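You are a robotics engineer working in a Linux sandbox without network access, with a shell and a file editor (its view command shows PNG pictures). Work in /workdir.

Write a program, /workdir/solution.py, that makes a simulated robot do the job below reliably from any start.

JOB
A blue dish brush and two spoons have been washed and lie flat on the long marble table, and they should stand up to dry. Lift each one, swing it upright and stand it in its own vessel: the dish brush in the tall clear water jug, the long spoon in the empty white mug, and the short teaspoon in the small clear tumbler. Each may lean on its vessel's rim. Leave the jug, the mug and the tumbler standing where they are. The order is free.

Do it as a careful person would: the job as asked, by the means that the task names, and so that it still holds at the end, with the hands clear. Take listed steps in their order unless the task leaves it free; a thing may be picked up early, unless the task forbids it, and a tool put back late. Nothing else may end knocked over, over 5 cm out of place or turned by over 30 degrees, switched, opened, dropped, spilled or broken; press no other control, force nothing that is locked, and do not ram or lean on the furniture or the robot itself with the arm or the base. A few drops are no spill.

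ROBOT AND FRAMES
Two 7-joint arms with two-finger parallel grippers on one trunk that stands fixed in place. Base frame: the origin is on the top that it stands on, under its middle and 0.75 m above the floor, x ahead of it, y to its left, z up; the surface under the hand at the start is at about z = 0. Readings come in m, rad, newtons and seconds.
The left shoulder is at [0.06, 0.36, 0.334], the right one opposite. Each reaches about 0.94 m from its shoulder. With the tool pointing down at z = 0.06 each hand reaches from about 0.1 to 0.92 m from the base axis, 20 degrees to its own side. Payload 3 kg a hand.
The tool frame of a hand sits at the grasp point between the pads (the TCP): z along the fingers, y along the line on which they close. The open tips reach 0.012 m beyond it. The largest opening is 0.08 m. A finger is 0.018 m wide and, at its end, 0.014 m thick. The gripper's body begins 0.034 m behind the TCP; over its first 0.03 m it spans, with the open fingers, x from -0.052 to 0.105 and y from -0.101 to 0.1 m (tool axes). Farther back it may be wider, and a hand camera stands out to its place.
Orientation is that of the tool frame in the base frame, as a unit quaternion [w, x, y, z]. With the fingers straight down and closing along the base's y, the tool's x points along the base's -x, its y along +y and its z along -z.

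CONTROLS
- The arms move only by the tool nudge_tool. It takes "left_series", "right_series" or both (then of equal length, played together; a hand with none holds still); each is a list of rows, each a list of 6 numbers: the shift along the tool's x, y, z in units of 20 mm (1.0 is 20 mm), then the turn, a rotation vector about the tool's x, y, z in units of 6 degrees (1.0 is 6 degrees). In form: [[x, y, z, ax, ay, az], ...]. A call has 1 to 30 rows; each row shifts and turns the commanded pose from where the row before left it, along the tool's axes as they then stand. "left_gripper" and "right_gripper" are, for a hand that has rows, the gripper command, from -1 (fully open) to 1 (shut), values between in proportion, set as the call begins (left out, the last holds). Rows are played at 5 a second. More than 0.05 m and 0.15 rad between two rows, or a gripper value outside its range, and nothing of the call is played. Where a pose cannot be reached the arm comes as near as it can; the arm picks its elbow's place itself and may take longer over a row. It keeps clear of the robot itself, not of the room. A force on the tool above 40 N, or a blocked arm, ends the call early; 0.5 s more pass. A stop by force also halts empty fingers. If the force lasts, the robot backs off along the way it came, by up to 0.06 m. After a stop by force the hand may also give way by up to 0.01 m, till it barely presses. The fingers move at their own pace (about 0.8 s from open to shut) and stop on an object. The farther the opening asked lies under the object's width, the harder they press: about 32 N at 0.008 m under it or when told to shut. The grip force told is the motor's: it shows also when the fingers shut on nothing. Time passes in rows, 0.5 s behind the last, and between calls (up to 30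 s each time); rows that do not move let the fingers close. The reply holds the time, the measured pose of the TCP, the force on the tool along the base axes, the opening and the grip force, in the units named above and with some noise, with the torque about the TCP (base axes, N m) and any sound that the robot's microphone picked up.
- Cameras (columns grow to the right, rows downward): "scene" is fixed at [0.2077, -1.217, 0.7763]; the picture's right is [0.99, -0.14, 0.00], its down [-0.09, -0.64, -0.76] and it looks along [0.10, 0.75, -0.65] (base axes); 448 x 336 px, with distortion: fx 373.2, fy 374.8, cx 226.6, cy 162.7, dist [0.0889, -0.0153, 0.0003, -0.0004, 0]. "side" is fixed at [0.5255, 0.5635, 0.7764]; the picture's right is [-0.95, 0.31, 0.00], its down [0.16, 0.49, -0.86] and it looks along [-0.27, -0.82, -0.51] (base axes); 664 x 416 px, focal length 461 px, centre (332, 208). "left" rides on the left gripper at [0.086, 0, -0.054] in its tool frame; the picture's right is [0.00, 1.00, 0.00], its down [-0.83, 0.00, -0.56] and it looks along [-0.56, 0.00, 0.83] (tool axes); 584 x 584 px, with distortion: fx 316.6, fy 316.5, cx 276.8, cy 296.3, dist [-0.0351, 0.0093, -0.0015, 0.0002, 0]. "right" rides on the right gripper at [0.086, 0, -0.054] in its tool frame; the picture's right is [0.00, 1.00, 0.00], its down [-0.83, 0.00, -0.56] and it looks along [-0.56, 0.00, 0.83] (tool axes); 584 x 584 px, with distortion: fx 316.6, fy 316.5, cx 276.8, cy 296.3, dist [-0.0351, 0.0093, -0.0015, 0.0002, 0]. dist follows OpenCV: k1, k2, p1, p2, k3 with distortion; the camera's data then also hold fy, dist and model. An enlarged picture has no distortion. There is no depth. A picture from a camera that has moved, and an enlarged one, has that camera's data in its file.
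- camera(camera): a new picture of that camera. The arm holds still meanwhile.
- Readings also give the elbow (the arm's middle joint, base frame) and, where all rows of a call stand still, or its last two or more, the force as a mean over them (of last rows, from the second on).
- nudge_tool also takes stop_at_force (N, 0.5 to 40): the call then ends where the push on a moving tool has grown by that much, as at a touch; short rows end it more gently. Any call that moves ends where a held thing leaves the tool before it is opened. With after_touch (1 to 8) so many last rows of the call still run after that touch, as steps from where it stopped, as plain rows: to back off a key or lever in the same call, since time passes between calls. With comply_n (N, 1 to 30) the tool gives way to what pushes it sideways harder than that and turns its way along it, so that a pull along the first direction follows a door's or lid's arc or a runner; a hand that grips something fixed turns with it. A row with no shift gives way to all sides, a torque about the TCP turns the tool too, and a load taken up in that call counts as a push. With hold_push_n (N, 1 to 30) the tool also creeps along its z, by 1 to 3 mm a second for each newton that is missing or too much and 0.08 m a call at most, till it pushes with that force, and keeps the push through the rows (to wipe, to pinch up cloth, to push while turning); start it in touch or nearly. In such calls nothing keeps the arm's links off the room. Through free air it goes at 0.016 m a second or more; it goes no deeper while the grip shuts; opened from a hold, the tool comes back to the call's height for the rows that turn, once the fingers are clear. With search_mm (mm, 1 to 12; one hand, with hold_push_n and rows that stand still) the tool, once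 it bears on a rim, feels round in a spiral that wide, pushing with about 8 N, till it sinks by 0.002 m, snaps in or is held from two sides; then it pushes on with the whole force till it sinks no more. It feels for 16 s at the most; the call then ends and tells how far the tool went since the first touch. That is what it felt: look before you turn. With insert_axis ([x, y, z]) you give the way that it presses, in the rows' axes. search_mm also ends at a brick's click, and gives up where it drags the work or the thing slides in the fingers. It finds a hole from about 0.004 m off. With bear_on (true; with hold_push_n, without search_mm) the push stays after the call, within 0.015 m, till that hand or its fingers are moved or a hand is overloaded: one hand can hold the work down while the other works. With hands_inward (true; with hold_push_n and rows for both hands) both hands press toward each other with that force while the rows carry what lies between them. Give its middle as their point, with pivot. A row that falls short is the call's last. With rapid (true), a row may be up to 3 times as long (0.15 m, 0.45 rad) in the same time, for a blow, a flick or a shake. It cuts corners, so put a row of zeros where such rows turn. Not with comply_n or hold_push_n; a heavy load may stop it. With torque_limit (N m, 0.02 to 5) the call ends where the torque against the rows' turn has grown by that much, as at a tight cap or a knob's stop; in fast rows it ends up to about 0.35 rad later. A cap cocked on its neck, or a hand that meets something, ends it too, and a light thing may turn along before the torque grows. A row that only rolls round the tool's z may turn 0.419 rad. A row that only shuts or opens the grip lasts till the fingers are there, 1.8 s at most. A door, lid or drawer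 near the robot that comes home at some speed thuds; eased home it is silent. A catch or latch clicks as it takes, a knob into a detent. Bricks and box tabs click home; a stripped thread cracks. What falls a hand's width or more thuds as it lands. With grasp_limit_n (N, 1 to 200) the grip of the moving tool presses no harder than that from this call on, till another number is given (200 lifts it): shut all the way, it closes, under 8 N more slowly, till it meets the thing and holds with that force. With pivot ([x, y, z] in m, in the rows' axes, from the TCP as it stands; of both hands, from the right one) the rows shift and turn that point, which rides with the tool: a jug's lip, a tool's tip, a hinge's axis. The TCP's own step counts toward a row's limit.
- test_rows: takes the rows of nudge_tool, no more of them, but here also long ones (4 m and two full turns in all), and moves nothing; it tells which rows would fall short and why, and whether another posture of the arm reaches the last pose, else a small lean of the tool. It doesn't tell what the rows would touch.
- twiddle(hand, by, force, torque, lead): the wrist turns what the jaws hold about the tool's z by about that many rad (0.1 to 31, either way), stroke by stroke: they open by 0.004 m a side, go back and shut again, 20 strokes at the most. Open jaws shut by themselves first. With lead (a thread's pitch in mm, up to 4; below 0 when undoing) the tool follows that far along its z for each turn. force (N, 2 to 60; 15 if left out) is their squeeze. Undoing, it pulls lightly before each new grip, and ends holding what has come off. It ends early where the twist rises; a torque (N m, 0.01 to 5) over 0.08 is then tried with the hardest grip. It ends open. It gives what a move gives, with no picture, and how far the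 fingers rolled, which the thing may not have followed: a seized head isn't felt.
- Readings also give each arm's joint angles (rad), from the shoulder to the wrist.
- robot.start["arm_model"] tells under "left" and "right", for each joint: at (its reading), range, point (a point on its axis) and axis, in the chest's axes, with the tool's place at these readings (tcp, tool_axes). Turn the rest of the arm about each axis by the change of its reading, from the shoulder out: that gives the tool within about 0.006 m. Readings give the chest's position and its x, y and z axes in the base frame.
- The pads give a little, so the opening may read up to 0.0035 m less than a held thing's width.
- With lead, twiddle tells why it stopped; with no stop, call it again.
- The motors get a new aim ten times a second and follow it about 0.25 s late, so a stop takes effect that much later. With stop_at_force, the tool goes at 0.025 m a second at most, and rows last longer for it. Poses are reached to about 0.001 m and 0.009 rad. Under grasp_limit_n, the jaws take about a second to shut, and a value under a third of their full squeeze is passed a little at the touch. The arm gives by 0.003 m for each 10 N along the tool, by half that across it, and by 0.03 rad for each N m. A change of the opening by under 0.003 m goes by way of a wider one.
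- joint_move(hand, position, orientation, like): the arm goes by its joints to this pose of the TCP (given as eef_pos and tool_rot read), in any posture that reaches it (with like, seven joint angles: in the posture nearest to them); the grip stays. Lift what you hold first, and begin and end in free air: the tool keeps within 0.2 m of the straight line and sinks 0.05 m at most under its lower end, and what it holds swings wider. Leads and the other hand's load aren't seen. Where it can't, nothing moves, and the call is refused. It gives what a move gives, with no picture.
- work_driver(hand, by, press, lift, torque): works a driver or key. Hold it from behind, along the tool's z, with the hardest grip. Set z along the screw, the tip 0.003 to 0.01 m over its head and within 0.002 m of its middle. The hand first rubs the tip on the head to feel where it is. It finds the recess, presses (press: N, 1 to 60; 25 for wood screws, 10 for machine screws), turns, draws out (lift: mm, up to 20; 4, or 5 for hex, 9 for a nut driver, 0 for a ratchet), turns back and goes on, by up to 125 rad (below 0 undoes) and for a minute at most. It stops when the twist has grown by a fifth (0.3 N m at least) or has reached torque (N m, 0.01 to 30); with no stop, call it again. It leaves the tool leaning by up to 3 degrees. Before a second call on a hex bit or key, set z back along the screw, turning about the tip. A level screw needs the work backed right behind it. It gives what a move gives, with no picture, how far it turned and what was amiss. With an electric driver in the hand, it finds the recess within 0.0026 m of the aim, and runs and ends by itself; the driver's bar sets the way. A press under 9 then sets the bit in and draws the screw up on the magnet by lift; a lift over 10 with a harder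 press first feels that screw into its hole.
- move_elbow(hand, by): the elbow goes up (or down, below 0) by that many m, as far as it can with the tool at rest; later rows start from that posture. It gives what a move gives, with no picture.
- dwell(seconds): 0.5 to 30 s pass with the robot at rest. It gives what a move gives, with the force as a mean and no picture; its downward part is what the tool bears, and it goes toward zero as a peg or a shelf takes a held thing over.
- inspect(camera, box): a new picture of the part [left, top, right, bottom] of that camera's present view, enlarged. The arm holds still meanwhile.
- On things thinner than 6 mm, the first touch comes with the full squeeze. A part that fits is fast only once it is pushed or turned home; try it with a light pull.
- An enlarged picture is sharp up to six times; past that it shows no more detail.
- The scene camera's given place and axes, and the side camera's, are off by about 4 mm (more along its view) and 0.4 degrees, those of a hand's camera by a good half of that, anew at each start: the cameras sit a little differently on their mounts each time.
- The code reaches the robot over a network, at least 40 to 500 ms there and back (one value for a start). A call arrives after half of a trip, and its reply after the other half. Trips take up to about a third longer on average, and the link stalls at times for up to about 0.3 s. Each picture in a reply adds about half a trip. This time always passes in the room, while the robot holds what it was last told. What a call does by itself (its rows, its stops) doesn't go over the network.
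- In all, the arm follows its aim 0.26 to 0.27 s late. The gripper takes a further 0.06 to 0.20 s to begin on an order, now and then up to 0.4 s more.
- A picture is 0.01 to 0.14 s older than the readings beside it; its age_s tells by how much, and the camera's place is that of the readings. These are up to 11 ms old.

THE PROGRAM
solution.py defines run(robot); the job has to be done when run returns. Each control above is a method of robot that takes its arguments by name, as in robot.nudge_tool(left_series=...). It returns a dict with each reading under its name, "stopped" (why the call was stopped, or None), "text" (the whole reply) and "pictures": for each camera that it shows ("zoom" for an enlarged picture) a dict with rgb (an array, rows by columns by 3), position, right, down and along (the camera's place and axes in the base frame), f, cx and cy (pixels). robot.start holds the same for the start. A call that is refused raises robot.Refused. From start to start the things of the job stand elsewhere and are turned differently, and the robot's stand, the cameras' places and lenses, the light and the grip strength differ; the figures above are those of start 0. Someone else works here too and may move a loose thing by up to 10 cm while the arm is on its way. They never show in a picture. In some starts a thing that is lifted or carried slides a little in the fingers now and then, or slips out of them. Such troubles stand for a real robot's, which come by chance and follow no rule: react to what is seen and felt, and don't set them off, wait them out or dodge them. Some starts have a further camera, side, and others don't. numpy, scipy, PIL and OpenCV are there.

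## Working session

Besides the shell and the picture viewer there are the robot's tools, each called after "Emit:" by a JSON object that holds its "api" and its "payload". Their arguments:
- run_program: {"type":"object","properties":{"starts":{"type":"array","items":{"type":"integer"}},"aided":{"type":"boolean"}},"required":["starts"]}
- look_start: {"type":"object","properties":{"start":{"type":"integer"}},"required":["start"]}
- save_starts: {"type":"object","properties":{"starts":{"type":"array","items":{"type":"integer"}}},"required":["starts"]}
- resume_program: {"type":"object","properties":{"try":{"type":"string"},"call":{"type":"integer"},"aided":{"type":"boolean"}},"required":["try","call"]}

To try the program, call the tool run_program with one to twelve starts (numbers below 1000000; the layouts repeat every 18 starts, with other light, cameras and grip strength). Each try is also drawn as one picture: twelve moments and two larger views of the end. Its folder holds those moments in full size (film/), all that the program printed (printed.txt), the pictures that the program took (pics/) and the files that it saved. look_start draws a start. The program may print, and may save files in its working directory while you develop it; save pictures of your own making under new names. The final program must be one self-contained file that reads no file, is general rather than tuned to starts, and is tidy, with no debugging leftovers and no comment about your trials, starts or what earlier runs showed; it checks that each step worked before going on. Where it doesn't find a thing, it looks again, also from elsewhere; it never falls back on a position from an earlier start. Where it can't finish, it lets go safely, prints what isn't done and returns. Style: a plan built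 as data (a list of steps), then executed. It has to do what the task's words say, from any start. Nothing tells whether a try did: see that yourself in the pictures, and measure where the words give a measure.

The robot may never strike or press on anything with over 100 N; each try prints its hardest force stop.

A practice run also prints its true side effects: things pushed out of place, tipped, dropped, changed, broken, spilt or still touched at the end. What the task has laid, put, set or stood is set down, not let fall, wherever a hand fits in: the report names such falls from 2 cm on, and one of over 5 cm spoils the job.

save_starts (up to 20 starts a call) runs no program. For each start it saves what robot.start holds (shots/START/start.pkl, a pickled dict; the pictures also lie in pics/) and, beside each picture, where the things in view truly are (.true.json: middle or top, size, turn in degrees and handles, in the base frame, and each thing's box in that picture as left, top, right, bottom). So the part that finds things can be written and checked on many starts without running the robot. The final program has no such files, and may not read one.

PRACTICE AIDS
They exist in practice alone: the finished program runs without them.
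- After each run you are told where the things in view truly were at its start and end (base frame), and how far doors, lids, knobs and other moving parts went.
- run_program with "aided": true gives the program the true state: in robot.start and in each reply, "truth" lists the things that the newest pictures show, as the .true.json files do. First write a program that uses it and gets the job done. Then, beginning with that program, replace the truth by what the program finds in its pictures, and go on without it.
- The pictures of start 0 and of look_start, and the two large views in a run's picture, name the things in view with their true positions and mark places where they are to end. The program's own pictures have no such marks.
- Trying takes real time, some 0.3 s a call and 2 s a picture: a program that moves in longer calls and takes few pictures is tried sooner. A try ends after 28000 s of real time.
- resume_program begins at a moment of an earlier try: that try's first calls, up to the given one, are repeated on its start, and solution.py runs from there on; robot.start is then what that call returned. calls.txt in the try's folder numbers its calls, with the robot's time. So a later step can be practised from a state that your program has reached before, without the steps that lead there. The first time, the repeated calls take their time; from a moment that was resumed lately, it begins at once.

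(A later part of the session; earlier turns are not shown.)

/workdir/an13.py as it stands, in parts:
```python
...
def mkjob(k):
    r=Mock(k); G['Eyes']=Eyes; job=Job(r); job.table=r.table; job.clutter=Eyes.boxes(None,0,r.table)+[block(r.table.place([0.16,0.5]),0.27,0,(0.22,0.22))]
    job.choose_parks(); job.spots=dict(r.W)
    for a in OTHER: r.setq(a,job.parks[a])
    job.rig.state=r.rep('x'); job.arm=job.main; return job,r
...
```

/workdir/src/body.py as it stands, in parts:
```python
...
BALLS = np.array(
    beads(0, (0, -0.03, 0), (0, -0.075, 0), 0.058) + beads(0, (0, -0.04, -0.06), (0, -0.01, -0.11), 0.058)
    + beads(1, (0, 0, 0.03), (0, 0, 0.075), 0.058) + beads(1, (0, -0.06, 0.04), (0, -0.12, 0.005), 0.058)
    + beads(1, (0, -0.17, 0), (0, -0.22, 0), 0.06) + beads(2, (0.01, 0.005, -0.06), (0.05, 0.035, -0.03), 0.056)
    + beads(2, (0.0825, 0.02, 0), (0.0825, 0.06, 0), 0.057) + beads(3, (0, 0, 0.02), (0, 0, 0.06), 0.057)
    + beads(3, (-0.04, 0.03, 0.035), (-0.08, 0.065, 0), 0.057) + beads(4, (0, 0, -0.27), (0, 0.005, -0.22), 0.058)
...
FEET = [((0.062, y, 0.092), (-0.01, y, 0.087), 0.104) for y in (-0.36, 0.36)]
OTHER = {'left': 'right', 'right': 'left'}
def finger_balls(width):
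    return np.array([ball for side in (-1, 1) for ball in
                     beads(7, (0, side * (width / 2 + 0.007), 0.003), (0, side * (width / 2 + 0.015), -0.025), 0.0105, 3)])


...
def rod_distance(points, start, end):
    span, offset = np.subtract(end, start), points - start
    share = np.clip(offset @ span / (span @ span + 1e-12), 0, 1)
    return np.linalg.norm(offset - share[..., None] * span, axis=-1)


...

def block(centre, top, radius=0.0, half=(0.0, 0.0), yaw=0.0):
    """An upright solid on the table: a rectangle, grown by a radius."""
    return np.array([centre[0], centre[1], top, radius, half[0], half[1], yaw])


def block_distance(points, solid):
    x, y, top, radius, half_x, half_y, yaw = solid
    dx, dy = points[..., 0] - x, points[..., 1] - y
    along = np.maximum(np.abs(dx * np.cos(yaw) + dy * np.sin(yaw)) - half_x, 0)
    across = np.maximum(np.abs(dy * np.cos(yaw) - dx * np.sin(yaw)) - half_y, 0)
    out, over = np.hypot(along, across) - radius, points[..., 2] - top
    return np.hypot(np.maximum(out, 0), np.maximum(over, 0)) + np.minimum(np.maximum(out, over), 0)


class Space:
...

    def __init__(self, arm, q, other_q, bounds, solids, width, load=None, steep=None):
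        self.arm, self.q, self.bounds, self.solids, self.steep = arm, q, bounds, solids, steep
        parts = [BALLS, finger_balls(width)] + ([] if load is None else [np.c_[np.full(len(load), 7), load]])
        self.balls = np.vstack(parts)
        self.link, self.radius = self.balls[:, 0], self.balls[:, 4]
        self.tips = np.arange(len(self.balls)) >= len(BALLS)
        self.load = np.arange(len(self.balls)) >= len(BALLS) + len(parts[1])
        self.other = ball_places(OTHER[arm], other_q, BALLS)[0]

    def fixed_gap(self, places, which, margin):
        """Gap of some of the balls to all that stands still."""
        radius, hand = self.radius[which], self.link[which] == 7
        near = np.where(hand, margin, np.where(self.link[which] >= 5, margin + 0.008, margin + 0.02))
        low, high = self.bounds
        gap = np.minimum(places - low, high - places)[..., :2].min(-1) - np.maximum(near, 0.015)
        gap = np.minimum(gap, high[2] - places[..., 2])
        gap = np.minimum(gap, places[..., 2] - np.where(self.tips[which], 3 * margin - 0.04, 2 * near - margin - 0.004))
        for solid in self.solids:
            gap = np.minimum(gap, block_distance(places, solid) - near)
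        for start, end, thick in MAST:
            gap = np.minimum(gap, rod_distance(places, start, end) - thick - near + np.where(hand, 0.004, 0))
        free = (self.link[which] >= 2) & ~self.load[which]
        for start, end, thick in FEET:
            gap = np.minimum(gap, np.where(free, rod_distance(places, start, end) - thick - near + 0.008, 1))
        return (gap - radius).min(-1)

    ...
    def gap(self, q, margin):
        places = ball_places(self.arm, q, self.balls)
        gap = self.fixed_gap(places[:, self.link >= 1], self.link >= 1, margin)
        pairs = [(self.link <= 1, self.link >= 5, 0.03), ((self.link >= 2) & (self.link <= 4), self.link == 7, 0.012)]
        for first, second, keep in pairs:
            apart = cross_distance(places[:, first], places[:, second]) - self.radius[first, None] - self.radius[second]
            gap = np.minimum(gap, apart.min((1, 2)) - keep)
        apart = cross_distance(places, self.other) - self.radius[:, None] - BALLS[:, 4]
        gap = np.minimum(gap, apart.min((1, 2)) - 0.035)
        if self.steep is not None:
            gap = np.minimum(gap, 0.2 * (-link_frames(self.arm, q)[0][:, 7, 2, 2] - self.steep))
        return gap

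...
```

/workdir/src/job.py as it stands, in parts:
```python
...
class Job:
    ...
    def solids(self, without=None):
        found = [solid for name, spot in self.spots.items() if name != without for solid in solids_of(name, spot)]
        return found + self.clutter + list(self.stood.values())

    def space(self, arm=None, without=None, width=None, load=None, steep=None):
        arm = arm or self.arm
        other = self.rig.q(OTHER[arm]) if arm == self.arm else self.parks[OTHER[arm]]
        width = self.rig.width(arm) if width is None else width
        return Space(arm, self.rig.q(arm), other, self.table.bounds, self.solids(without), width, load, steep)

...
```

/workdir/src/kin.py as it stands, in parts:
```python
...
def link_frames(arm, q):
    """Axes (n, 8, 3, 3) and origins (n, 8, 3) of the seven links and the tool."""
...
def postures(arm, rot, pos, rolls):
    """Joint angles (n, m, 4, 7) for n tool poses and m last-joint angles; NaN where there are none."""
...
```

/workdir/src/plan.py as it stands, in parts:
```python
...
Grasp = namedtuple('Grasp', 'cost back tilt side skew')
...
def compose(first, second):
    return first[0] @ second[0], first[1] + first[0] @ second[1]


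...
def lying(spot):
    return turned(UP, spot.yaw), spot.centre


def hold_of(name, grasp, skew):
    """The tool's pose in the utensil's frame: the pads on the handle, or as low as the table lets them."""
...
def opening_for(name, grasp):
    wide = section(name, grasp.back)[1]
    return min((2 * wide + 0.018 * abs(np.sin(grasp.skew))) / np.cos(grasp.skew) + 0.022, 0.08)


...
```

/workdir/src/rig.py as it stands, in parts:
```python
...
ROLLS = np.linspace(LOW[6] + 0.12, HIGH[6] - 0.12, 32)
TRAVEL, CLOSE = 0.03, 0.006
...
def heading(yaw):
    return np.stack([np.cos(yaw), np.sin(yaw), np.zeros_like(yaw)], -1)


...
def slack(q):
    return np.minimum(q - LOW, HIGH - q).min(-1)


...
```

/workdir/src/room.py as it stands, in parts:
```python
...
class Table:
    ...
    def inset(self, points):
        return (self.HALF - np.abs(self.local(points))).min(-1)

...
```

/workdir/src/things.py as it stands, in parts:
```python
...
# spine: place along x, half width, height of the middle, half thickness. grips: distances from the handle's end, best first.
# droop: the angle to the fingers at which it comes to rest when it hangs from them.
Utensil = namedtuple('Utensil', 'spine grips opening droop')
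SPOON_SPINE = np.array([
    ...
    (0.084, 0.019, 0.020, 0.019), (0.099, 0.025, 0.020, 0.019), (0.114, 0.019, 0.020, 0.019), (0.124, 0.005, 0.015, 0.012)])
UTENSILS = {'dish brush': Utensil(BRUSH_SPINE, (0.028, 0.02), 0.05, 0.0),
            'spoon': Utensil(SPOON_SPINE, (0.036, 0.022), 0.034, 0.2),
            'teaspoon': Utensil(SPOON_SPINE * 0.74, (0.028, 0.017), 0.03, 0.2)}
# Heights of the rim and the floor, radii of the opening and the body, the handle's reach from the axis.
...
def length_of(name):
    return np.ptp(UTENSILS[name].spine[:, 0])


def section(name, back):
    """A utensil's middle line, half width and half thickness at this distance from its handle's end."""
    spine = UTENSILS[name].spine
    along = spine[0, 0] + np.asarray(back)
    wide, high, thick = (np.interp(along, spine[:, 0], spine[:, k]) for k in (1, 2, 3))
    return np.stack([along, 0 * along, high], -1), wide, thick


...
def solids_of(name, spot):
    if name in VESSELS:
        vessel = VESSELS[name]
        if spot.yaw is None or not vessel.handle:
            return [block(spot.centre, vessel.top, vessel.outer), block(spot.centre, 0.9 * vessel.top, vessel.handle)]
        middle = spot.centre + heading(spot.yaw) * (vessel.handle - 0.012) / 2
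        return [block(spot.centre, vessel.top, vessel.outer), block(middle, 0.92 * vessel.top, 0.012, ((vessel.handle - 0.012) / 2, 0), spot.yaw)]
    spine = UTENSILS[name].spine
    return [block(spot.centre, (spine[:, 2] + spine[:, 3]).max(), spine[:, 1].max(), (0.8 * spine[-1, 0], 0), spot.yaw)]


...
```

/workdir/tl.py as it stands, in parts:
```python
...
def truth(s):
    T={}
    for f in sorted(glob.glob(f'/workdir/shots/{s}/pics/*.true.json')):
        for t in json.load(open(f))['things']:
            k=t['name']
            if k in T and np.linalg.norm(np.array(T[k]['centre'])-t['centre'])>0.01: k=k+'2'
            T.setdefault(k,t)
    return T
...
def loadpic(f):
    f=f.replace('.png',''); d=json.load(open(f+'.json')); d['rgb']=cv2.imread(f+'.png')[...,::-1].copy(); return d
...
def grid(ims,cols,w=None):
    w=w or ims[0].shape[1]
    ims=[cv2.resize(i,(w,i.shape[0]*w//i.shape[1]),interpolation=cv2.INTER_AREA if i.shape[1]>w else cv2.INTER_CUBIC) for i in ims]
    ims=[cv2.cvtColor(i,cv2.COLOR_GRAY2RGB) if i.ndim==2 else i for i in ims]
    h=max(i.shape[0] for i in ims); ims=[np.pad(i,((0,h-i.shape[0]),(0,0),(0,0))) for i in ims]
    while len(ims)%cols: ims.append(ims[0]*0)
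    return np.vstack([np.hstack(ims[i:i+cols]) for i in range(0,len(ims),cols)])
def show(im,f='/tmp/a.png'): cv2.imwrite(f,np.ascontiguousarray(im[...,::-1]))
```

```bash
cd /workdir; cat > an14.py <<'E'
from an13 import *
for k in (1,2,9):
    job,r=mkjob(k); name='teaspoon'; here=job.spots[name]; L=length_of(name)
    gs=[Grasp(0,b,np.radians(t),s,np.radians(sk)) for b in (0.005,0.012,0.03,0.05,0.07,0.09,0.105,0.116,0.13) for t in (0,20,-20,33,-33,45,-45,55,-55,62,-62,68,-68) for s in (1,-1) for sk in range(-75,76,15) if t*s>-25]
    out=[]
    for g in gs:
        R,p=compose(lying(here),hold_of(name,g,g.skew)); w=opening_for(name,g); w=min(w,0.07)
        b=np.vstack([BALLS[BALLS[:,0]==7],finger_balls(w)]); P=b[:,1:4]@R.T+p; tip=np.arange(len(b))>=len(b)-6
        f=np.min([rod_distance(P,a,c)-t+0.002-b[:,4] for a,c,t in FEET],0)
        tab=(P[:,2]-b[:,4])[~tip].min(); so=np.min([block_distance(P,s)-b[:,4] for s in job.solids(name)])
        out.append((min(f.min(),tab,so),f[tip].min(),f[~tip].min(),tab,so,w,g))
    out.sort(key=lambda o:-o[0]); print(k)
    for o in out[:14]: x=o[-1]; print('   all %.4f tips %.4f body %.4f table %.4f solids %.3f w %.3f'%o[:-1],'back %.3f tilt %d side %d skew %d'%(x.back,round(np.degrees(x.tilt)),x.side,round(np.degrees(x.skew))))
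E
python3 an14.py; python3 - <<'E'
import pickle
d=pickle.load(open('/workdir/bound.pkl','rb')); print(type(d),len(d)); print(d[0] if isinstance(d,list) else list(d)[:4])
E
cat src/exp8.py | head -50
```

```text
1
   all -0.0065 tips 0.0110 body -0.0058 table -0.0065 solids 0.004 w 0.042 back 0.005 tilt 62 side 1 skew 30
   all -0.0065 tips 0.0173 body -0.0052 table -0.0065 solids -0.003 w 0.052 back 0.005 tilt 62 side 1 skew 45
   all -0.0072 tips 0.0069 body -0.0072 table -0.0065 solids 0.001 w 0.036 back 0.005 tilt 62 side 1 skew 15
   all -0.0089 tips -0.0039 body -0.0089 table -0.0065 solids -0.006 w 0.070 back 0.005 tilt -62 side -1 skew -75
   all -0.0090 tips 0.0046 body -0.0090 table -0.0065 solids 0.002 w 0.030 back 0.005 tilt 62 side 1 skew 0
   all -0.0092 tips 0.0129 body -0.0092 table -0.0065 solids -0.005 w 0.052 back 0.012 tilt 62 side 1 skew 45
   all -0.0100 tips 0.0069 body -0.0100 table -0.0065 solids 0.005 w 0.042 back 0.012 tilt 62 side 1 skew 30
   all -0.0111 tips 0.0099 body -0.0095 table -0.0065 solids -0.011 w 0.070 back 0.012 tilt 62 side 1 skew 75
   all -0.0111 tips 0.0183 body -0.0090 table -0.0065 solids -0.011 w 0.070 back 0.012 tilt 62 side 1 skew 60
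   all -0.0114 tips 0.0109 body -0.0058 table -0.0065 solids -0.011 w 0.070 back 0.005 tilt 62 side 1 skew 75
   all -0.0114 tips 0.0195 body -0.0051 table -0.0065 solids -0.011 w 0.070 back 0.005 tilt 62 side 1 skew 60
   all -0.0114 tips 0.0031 body -0.0114 table -0.0065 solids 0.002 w 0.036 back 0.012 tilt 62 side 1 skew 15
   all -0.0124 tips -0.0052 body -0.0124 table -0.0065 solids -0.004 w 0.070 back 0.012 tilt -62 side -1 skew -75
   all -0.0134 tips 0.0011 body -0.0134 table -0.0065 solids 0.003 w 0.030 back 0.012 tilt 62 side 1 skew 0
2
   all -0.0065 tips -0.0026 body -0.0044 table -0.0065 solids -0.006 w 0.057 back 0.130 tilt -62 side -1 skew -30
   all -0.0121 tips -0.0027 body -0.0121 table 0.0037 solids -0.009 w 0.057 back 0.130 tilt -55 side -1 skew -30
   all -0.0154 tips -0.0138 body -0.0106 table -0.0154 solids -0.013 w 0.066 back 0.116 tilt -68 side -1 skew -30
   all -0.0154 tips -0.0024 body 0.0025 table -0.0154 solids -0.004 w 0.057 back 0.130 tilt -68 side -1 skew -30
   all -0.0167 tips -0.0101 body -0.0167 table -0.0154 solids 0.016 w 0.070 back 0.130 tilt -68 side -1 skew -45
   all -0.0169 tips 0.0043 body -0.0124 table 0.0037 solids -0.017 w 0.049 back 0.130 tilt -55 side -1 skew -15
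   all -0.0169 tips 0.0107 body -0.0127 table 0.0037 solids -0.017 w 0.044 back 0.130 tilt -55 side -1 skew 0
   all -0.0169 tips 0.0171 body -0.0128 table 0.0037 solids -0.017 w 0.049 back 0.130 tilt -55 side -1 skew 15
   all -0.0171 tips -0.0140 body -0.0171 table -0.0065 solids -0.015 w 0.066 back 0.116 tilt -62 side -1 skew -30
   all -0.0205 tips 0.0170 body -0.0128 table 0.0037 solids -0.021 w 0.057 back 0.130 tilt -55 side -1 skew 30
   all -0.0208 tips -0.0197 body -0.0208 table -0.0154 solids -0.016 w 0.062 back 0.105 tilt -68 side -1 skew -30
   all -0.0214 tips -0.0116 body -0.0214 table -0.0065 solids 0.016 w 0.070 back 0.130 tilt -62 side -1 skew -45
   all -0.0217 tips -0.0078 body -0.0217 table 0.0176 solids -0.021 w 0.070 back 0.130 tilt -45 side -1 skew 75
   all -0.0222 tips -0.0044 body -0.0222 table 0.0176 solids -0.008 w 0.057 back 0.130 tilt -45 side -1 skew -30
9
   all 0.0037 tips 0.0176 body 0.0045 table 0.0037 solids 0.088 w 0.049 back 0.130 tilt -55 side -1 skew -15
   all 0.0037 tips 0.0244 body 0.0042 table 0.0037 solids 0.087 w 0.044 back 0.130 tilt -55 side -1 skew 0
   all 0.0037 tips 0.0309 body 0.0041 table 0.0037 solids 0.093 w 0.049 back 0.130 tilt -55 side -1 skew 15
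   all 0.0037 tips 0.0314 body 0.0041 table 0.0037 solids 0.092 w 0.057 back 0.130 tilt -55 side -1 skew 30
   all 0.0037 tips 0.0231 body 0.0042 table 0.0037 solids 0.079 w 0.070 back 0.130 tilt -55 side -1 skew 45
   all 0.0037 tips 0.0144 body 0.0045 table 0.0037 solids 0.074 w 0.070 back 0.130 tilt -55 side -1 skew 60
   all 0.0034 tips 0.0069 body 0.0034 table 0.0037 solids 0.081 w 0.070 back 0.130 tilt -55 side -1 skew 75
   all -0.0053 tips 0.0060 body -0.0053 table 0.0176 solids 0.092 w 0.070 back 0.130 tilt -45 side -1 skew 75
   all -0.0065 tips 0.0108 body -0.0057 table -0.0065 solids 0.098 w 0.053 back 0.105 tilt -62 side -1 skew 15
   all -0.0065 tips 0.0167 body -0.0055 table -0.0065 solids 0.084 w 0.062 back 0.105 tilt -62 side -1 skew 30
   all -0.0065 tips 0.0092 body -0.0059 table -0.0065 solids 0.070 w 0.070 back 0.105 tilt -62 side -1 skew 45
   all -0.0065 tips 0.0054 body 0.0002 table -0.0065 solids 0.092 w 0.057 back 0.116 tilt -62 side -1 skew -15
   all -0.0065 tips 0.0126 body 0.0031 table -0.0065 solids 0.090 w 0.051 back 0.116 tilt -62 side -1 skew 0
   all -0.0065 tips 0.0197 body 0.0039 table -0.0065 solids 0.096 w 0.057 back 0.116 tilt -62 side -1 skew 15
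<class 'list'> 332
(array([[-0.13569032, -0.98832798, -0.0692527 ],
       [-0.82868881,  0.15152761, -0.53880816],
       [ 0.54301288, -0.01572211, -0.83957717]]), array([0.02014196, 0.15671088, 0.015     ]), 0.0, 'left', 0.008, 0.0, array([ 0.545,  0.574,  0.775,  2.271, -2.253,  0.117, -1.508]))
np.set_printoptions(precision=4,suppress=True,linewidth=200)
PAIRS={'dish brush':'water jug','spoon':'mug','teaspoon':'tumbler'}
def run(robot):
    rig=Rig(robot); T={t['name']:t for t in robot.start['truth']}; W={}
    for n,t in T.items():
        if n in UTENSILS or n in VESSELS:
            a=np.radians(t['yaw']); W[n]=Spot(np.array(t['centre'])*[1,1,0]-heading(a)*{'water jug':0.025,'mug':0.017}.get(n,0),a)
    b=(np.array([-0.6,-1.3,0]),np.array([0.67,0.66,0.95]))
    sol=[block(t['centre'],0.095,0,(0.113,0.063),np.radians(t['yaw'])) for t in robot.start['truth'] if t['name'].startswith('bamboo')]
    def sp(a,skip=None,w=0.08,load=None): return Space(a,rig.q(a),rig.q(OTHER[a]),b,sol+[x for k in W if k!=skip for x in solids_of(k,W[k])],w,load)
    rig.travel(sp('left'),np.array([0,-0.5,0,2.0,0,1.6,0])); arm='right'
    def zoom(p,half,n,cam='scene'):
        v=View(robot.start['pictures'][cam]); c=v.project(p); w=half/np.linalg.norm(p-v.eye)*v.focal[0]
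        H,Wd=v.rgb.shape[:2]
        try: r=robot.inspect(camera=cam,box=[max(c[0]-w,0),max(c[1]-w*.75,0),min(c[0]+w,Wd),min(c[1]+w*.75,H)])
        except robot.Refused as e: print(e); return
        r=robot.camera(camera=arm)
        for t in r['truth']:
            if t['name']==n:
                R,p=rig.pose(arm); print('     truth',{k:v for k,v in t.items() if k not in('box','name')},'in hand',R.T@(t['centre']-p), R.T@(t['handles'][0]-p))
    def say(s): print(s,rig.state['time'],rig.pose(arm)[1],'w',rig.width(arm),'F',rig.state[arm+'_force'],rig.state[arm+'_finger_force'],rig.state['stopped'],rig.q(arm))
    for n,v in PAIRS.items():
        S=sp(arm,n,UTENSILS[n].opening); Q=None
        for g in grasps_for(n):
            P=clear_ways(S,pick_paths(n,W[n],g),0.008,60)
            if P:
                Q=clear_ways(S,place_paths(n,hold_of(n,g),VESSELS[v],W[v],b),0.004,150)
                if Q: break
        if not Q: print(n,'none'); continue
        c,i,j=min(((p.cost+q.cost+0.5*np.linalg.norm(p.first-q.first)+0.2*np.linalg.norm(p.first-rig.q(arm)),i,j) for i,p in enumerate(P) for j,q in enumerate(Q)))
        p,q=P[i],Q[j]; print(n,g,c)
        rig.grip(arm,UTENSILS[n].opening); rig.travel(S,p.first); say('hover'); zoom(W[n].centre,0.16,n)
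        R,x=p.poses[-1]; print(rig.reaches(arm,p.poses), x, p.last)
        print(rig.slide(arm,[p.poses[1],(R,x+0.012*UP)])); say('above')
        print(rig.slide(arm,[(R,x-0.006*UP)],0.002,stop_at_force=3)); say('touch')
        rig.slide(arm,[(R,rig.pose(arm)[1]+0.0012*UP)]); say('off')
        rig.grip(arm,0); say('shut'); zoom(x,0.12,n)
        rig.slide(arm,p.poses[1::-1],0.01); say('lifted'); zoom(W[n].centre+0.06*UP,0.16,n)
        rig.travel(sp(arm,n,0.01,load_of(n,hold_of(n,g))),q.first); say('over'); zoom(W[v].centre+(VESSELS[v].top+0.05)*UP,0.2,n)
        R,x=q.poses[2]; print(rig.reaches(arm,q.poses),x)
        print(rig.slide(arm,[(R,x-0.02*UP)],0.005,stop_at_force=3)); say('floor'); zoom(W[v].centre+(VESSELS[v].top)*UP,0.2,n)
        dz=rig.pose(arm)[1]-x+0.002*UP; print('dz',dz)
        rig.slide(arm,[(R,x+dz)]); print(rig.slide(arm,[(q.poses[3][0],q.poses[3][1]+dz)],0.005,stop_at_force=3)); say('lean'); zoom(W[v].centre+(VESSELS[v].top)*UP,0.2,n)
        rig.grip(arm,UTENSILS[n].opening); say('open')
        print(rig.slide(arm,q.poses[4:],0.01)); say('back'); zoom(W[v].centre+(VESSELS[v].top)*UP,0.2,n)
        W.pop(n); sol.append(block(W[v].centre,UTENSILS[n].spine[-1,0]*2+0.015,0.07))
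```

```bash
cd /workdir; cat > an14.py <<'E'
from an13 import *
for k in (1,2,9,6):
    job,r=mkjob(k); name='teaspoon'; here=job.spots[name]; L=length_of(name)
    if '-a' in sys.argv: del job.spots['spoon'], job.spots['dish brush']
    out=[]
    for bk in (0.006,0.015,0.03,0.09,0.105,0.116,0.124,0.131):
      for t in (0,20,-20,33,-33,45,-45,50,-50,55,-55):
        for s in (1,-1):
          if t*s<-25: continue
          for sk in range(-45,46,15):
            for a in (0,-.012,.012,-.02,.02,-.028,.028):
              g=Grasp(0,bk,np.radians(t),s,np.radians(sk)); wd=section(name,bk)[1]
              w=(2*wd+0.018*abs(np.sin(g.skew)))/np.cos(g.skew)+0.01+2*abs(a)
              if w>0.08: continue
              R,p=compose(lying(here),hold_of(name,g,g.skew)); p=p+a*R[:,1]
              b=np.vstack([BALLS[BALLS[:,0]==7],finger_balls(w)]); P=b[:,1:4]@R.T+p; tip=np.arange(len(b))>=len(b)-6
              f=np.min([rod_distance(P,e,c)-th+0.002-b[:,4] for e,c,th in FEET],0)
              if f.min()<-0.012: continue
              tab=(P[:,2]-b[:,4])[~tip].min(); so=np.min([block_distance(P,x)-b[:,4] for x in job.solids(name)])
              out.append((min(f.min(),tab,so-0.004),f[tip].min(),f[~tip].min(),tab,so,w,a,g,(R,p)))
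    out.sort(key=lambda o:-o[0]); print(k)
    for o in out[:8]:
        x=o[-2]; ag=[]
        for arm in OTHER:
            q=postures(arm,*o[-1],ROLLS).reshape(-1,7); q=q[slack(q)>0.1]; ag.append(job.space(arm,name,o[5]).gap(q,CLOSE).max() if len(q) else -9)
        print('   all %.4f tips %.4f body %.4f table %.4f solids %.3f w %.3f aside %.3f'%o[:-2],'back %.3f tilt %d side %d skew %d'%(x.back,round(np.degrees(x.tilt)),x.side,round(np.degrees(x.skew))),np.array(ag))
E
python3 an14.py -a; python3 - <<'E'
from tl import *
import glob
fs=sorted(glob.glob('/workdir/runs/016_start34/pics/*_right.png'))
print(len(fs)); show(grid([loadpic(f)['rgb'] for f in fs[:15]],5,300))
E
```

```text
1
   all 0.0014 tips 0.0084 body 0.0014 table 0.0037 solids 0.101 w 0.080 aside 0.028 back 0.006 tilt 55 side 1 skew 15 [0.001 0.001]
   all -0.0021 tips 0.0038 body -0.0021 table 0.0037 solids 0.110 w 0.080 aside 0.028 back 0.015 tilt 55 side 1 skew 15 [-0.002 -0.002]
   all -0.0043 tips 0.0084 body -0.0043 table 0.0108 solids 0.106 w 0.080 aside 0.028 back 0.006 tilt 50 side 1 skew 15 [-0.004 -0.004]
   all -0.0044 tips 0.0084 body -0.0044 table 0.0037 solids 0.098 w 0.064 aside 0.020 back 0.006 tilt 55 side 1 skew 15 [-0.004 -0.004]
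   all -0.0055 tips 0.0062 body -0.0055 table 0.0037 solids 0.100 w 0.074 aside 0.028 back 0.006 tilt 55 side 1 skew 0 [-0.005 -0.005]
   all -0.0072 tips 0.0062 body -0.0072 table 0.0037 solids 0.099 w 0.058 aside 0.020 back 0.006 tilt 55 side 1 skew 0 [-0.007 -0.007]
   all -0.0073 tips 0.0034 body -0.0073 table 0.0108 solids 0.115 w 0.080 aside 0.028 back 0.015 tilt 50 side 1 skew 15 [-0.007 -0.007]
   all -0.0082 tips 0.0038 body -0.0082 table 0.0037 solids 0.107 w 0.064 aside 0.020 back 0.015 tilt 55 side 1 skew 15 [-0.008 -0.008]
2
   all 0.0010 tips 0.0071 body 0.0010 table 0.0037 solids 0.013 w 0.076 aside 0.020 back 0.131 tilt -55 side -1 skew -15 [-0.043 -9.   ]
   all -0.0032 tips 0.0122 body -0.0032 table 0.0037 solids 0.020 w 0.070 aside 0.020 back 0.131 tilt -55 side -1 skew 0 [-0.096 -9.   ]
   all -0.0043 tips 0.0071 body -0.0043 table 0.0037 solids 0.014 w 0.060 aside 0.012 back 0.131 tilt -55 side -1 skew -15 [-0.035 -9.   ]
   all -0.0048 tips 0.0011 body -0.0048 table 0.0037 solids 0.005 w 0.068 aside 0.012 back 0.131 tilt -55 side -1 skew -30 [-0.005 -9.   ]
   all -0.0053 tips 0.0071 body -0.0053 table 0.0108 solids 0.018 w 0.076 aside 0.020 back 0.131 tilt -50 side -1 skew -15 [-0.045 -9.   ]
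   all -0.0070 tips 0.0122 body -0.0070 table 0.0037 solids 0.022 w 0.054 aside 0.012 back 0.131 tilt -55 side -1 skew 0 [-0.088 -9.   ]
   all -0.0080 tips 0.0171 body -0.0080 table 0.0037 solids 0.026 w 0.076 aside 0.020 back 0.131 tilt -55 side -1 skew 15 [-0.098 -9.   ]
   all -0.0088 tips 0.0004 body -0.0088 table 0.0108 solids 0.009 w 0.068 aside 0.012 back 0.131 tilt -50 side -1 skew -30 [-0.009 -9.   ]
9
   all 0.0108 tips 0.0209 body 0.0117 table 0.0108 solids 0.128 w 0.076 aside 0.020 back 0.131 tilt -50 side -1 skew -15 [ 0.009 -9.   ]
   all 0.0061 tips 0.0209 body 0.0061 table 0.0108 solids 0.133 w 0.060 aside 0.012 back 0.131 tilt -50 side -1 skew -15 [ 0.006 -9.   ]
   all 0.0060 tips 0.0263 body 0.0060 table 0.0108 solids 0.103 w 0.070 aside 0.020 back 0.131 tilt -50 side -1 skew 0 [ 0.006 -9.   ]
   all 0.0055 tips 0.0210 body 0.0055 table 0.0176 solids 0.125 w 0.076 aside 0.020 back 0.131 tilt -45 side -1 skew -15 [ 0.006 -9.   ]
   all 0.0037 tips 0.0142 body 0.0068 table 0.0037 solids 0.132 w 0.066 aside 0.012 back 0.124 tilt -55 side -1 skew -15 [ 0.002 -9.   ]
   all 0.0037 tips 0.0201 body 0.0041 table 0.0037 solids 0.108 w 0.060 aside 0.012 back 0.124 tilt -55 side -1 skew 0 [ 0.002 -9.   ]
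   all 0.0037 tips 0.0201 body 0.0080 table 0.0037 solids 0.101 w 0.076 aside 0.020 back 0.124 tilt -55 side -1 skew 0 [ 0.002 -9.   ]
   all 0.0037 tips 0.0208 body 0.0053 table 0.0037 solids 0.144 w 0.036 aside 0.000 back 0.131 tilt -55 side -1 skew -15 [ 0.002 -9.   ]
6
   all 0.0326 tips 0.0668 body 0.0361 table 0.0326 solids 0.387 w 0.080 aside 0.020 back 0.006 tilt 33 side 1 skew -45 [-9.     0.024]
   all 0.0326 tips 0.0714 body 0.0377 table 0.0326 solids 0.382 w 0.080 aside -0.028 back 0.006 tilt 33 side 1 skew 15 [-9.     0.024]
   all 0.0326 tips 0.0649 body 0.0373 table 0.0326 solids 0.358 w 0.054 aside -0.012 back 0.006 tilt 33 side 1 skew 30 [-9.     0.024]
   all 0.0326 tips 0.0649 body 0.0439 table 0.0326 solids 0.366 w 0.070 aside -0.020 back 0.006 tilt 33 side 1 skew 30 [-9.     0.024]
   all 0.0326 tips 0.0565 body 0.0361 table 0.0326 solids 0.363 w 0.070 aside -0.020 back 0.015 tilt 33 side 1 skew 30 [-9.     0.024]
   all 0.0323 tips 0.0714 body 0.0323 table 0.0326 solids 0.374 w 0.064 aside -0.020 back 0.006 tilt 33 side 1 skew 15 [-9.     0.024]
   all 0.0321 tips 0.0605 body 0.0321 table 0.0412 solids 0.368 w 0.070 aside -0.020 back 0.006 tilt 20 side 1 skew 30 [-9.     0.023]
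   all 0.0310 tips 0.0616 body 0.0310 table 0.0420 solids 0.379 w 0.080 aside 0.028 back 0.006 tilt 0 side -1 skew 15 [-9.     0.021]
16
```

View /tmp/a.png

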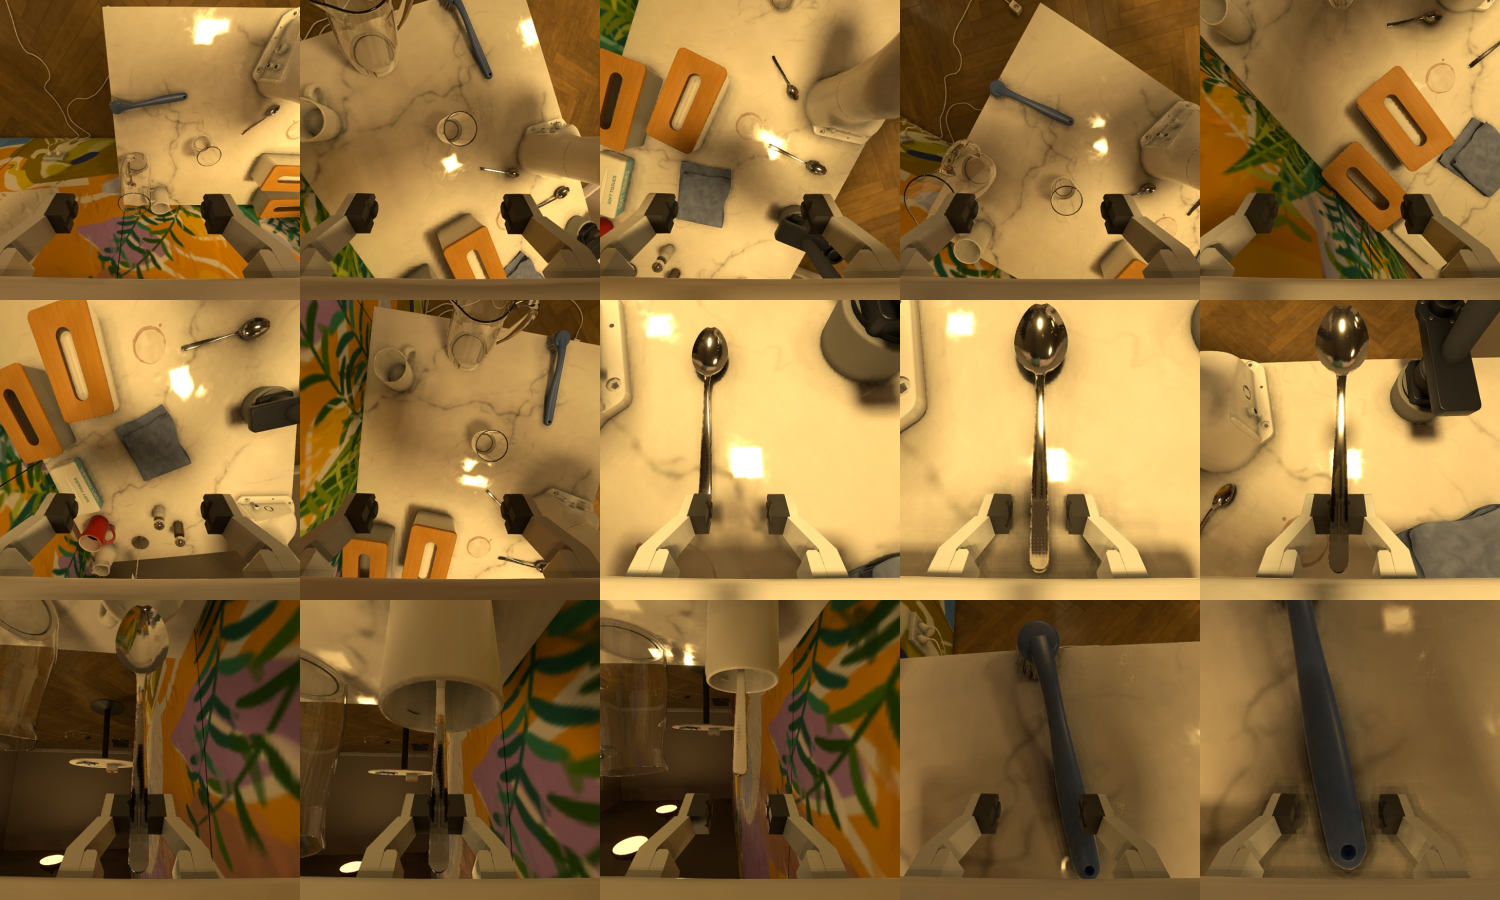

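```bash
cd /workdir; cp -r src /tmp/src_ctx2; python3 - <<'E'
import re
def sub(f,a,b,cnt=1):
    s=open(f).read(); assert a in s,(f,a); open(f,'w').write(s.replace(a,b,cnt))
# body
sub('src/body.py','''def block(centre, top, radius=0.0, half=(0.0, 0.0), yaw=0.0):
    """An upright solid on the table: a rectangle, grown by a radius."""
    return np.array([centre[0], centre[1], top, radius, half[0], half[1], yaw])
''','''def block(centre, top, radius=0.0, half=(0.0, 0.0), yaw=0.0, hole=-1.0):
    """An upright solid on the table: a rectangle, grown by a radius, with a round hole if need be."""
    return np.array([centre[0], centre[1], top, radius, half[0], half[1], yaw, hole])
''')
sub('src/body.py','x, y, top, radius, half_x, half_y, yaw = solid','x, y, top, radius, half_x, half_y, yaw, hole = solid')
sub('src/body.py','out, over = np.hypot(along, across) - radius, points[..., 2] - top','out, over = np.maximum(np.hypot(along, across) - radius, hole - np.hypot(dx, dy)), points[..., 2] - top')
sub('src/body.py','''    def __init__(self, arm, q, other_q, bounds, solids, width, load=None, steep=None):
        self.arm, self.q, self.bounds, self.solids, self.steep = arm, q, bounds, solids, steep
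''','''    def __init__(self, arm, q, other_q, table, solids, width, load=None):
        self.arm, self.q, self.table, self.solids = arm, q, table, solids
''')
sub('src/body.py','low, high = self.bounds','low, high = self.table.bounds')
sub('src/body.py','''        if self.steep is not None:
            gap = np.minimum(gap, 0.2 * (-link_frames(self.arm, q)[0][:, 7, 2, 2] - self.steep))
''','''        if self.load.any():
            pointing_down = -link_frames(self.arm, q)[0][:, 7, 2, 2]
            gap = np.min([gap, 0.2 * (pointing_down - 0.3), self.table.inset(places[:, self.load].mean(1))], 0)
''')
# things
sub('src/things.py','''# droop: the angle to the fingers at which it comes to rest when it hangs from them.
Utensil = namedtuple('Utensil', 'spine grips opening droop')''','''Utensil = namedtuple('Utensil', 'spine grips opening')''')
sub('src/things.py','0.05, 0.0),','0.05),'); sub('src/things.py','0.034, 0.2),','0.034),'); sub('src/things.py','0.03, 0.2)}','0.03)}')
sub('src/things.py','''        if spot.yaw is None or not vessel.handle:
            return [block(spot.centre, vessel.top, vessel.outer), block(spot.centre, 0.9 * vessel.top, vessel.handle)]
        middle = spot.centre + heading(spot.yaw) * (vessel.handle - 0.012) / 2
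        return [block(spot.centre, vessel.top, vessel.outer), block(middle, 0.92 * vessel.top, 0.012, ((vessel.handle - 0.012) / 2, 0), spot.yaw)]
''','''        wall = block(spot.centre, vessel.top, vessel.outer, hole=vessel.inner)
        if spot.yaw is None or not vessel.handle:
            return [wall, block(spot.centre, 0.9 * vessel.top, max(vessel.handle, vessel.outer))]
        reach = (vessel.handle - 0.012) / 2
        return [wall, block(spot.centre, 0.85 * vessel.top, vessel.outer),
                block(spot.centre + reach * heading(spot.yaw), 0.9 * vessel.top, 0.012, (reach, 0), spot.yaw)]
''')
E
python3 - <<'E'
import sys; sys.path.insert(0,'/workdir')
from tl import *
T=truth(0)
for k in ('water jug','mug','tumbler','dish brush','spoon','teaspoon'): print({a:b for a,b in T[k].items() if a!='box'})
print(list(T))
E
ls runs; sed -n 1,5p runs/016_start34/calls.txt
```

```text
{'name': 'water jug', 'centre': [0.461, -0.672, 0.105], 'size': [0.175, 0.119, 0.21], 'yaw': 49.0, 'tilt': 0, 'foot_top_z': [0.0, 0.21], 'handles': [[0.514, -0.611, 0.134]]}
{'name': 'mug', 'centre': [0.61, -0.465, 0.048], 'size': [0.116, 0.078, 0.095], 'yaw': 72.0, 'tilt': 0, 'foot_top_z': [0.0, 0.095], 'handles': [[0.626, -0.414, 0.056]]}
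{'name': 'tumbler', 'centre': [0.413, -0.396, 0.046], 'size': [0.08, 0.078, 0.092], 'yaw': -134.0, 'tilt': 0, 'foot_top_z': [0.0, 0.092]}
{'name': 'dish brush', 'centre': [0.211, -0.695, 0.02], 'size': [0.25, 0.05, 0.039], 'yaw': -42.0, 'tilt': 0, 'foot_top_z': [0.0, 0.039], 'handles': [[0.162, -0.652, 0.013]]}
{'name': 'spoon', 'centre': [0.222, -0.05, 0.009], 'size': [0.189, 0.039, 0.018], 'yaw': 9.0, 'tilt': 0, 'foot_top_z': [0.0, 0.018], 'handles': [[0.196, -0.054, 0.008]]}
{'name': 'teaspoon', 'centre': [0.167, -0.152, 0.007], 'size': [0.14, 0.029, 0.014], 'yaw': 26.0, 'tilt': 0, 'foot_top_z': [0.0, 0.014], 'handles': [[0.15, -0.161, 0.007]]}
['dish brush', 'water jug', 'spoon', 'mug', 'teaspoon', 'tumbler', 'bamboo lid', 'tissue', 'bamboo lid2', 'tissue box']
002_start1
003_start1
004_start1
005_start1
006_start1
007_start1
008_start1
009_start12
010_start0
011_start16
012_start0
013_start16
014_start34
014_start52
015_start34
016_start34
016_start36
1 2.5 s joint_move
2 4.7 s joint_move
3 7.1 s joint_move
4 8.6 s joint_move
5 8.7 s camera
```

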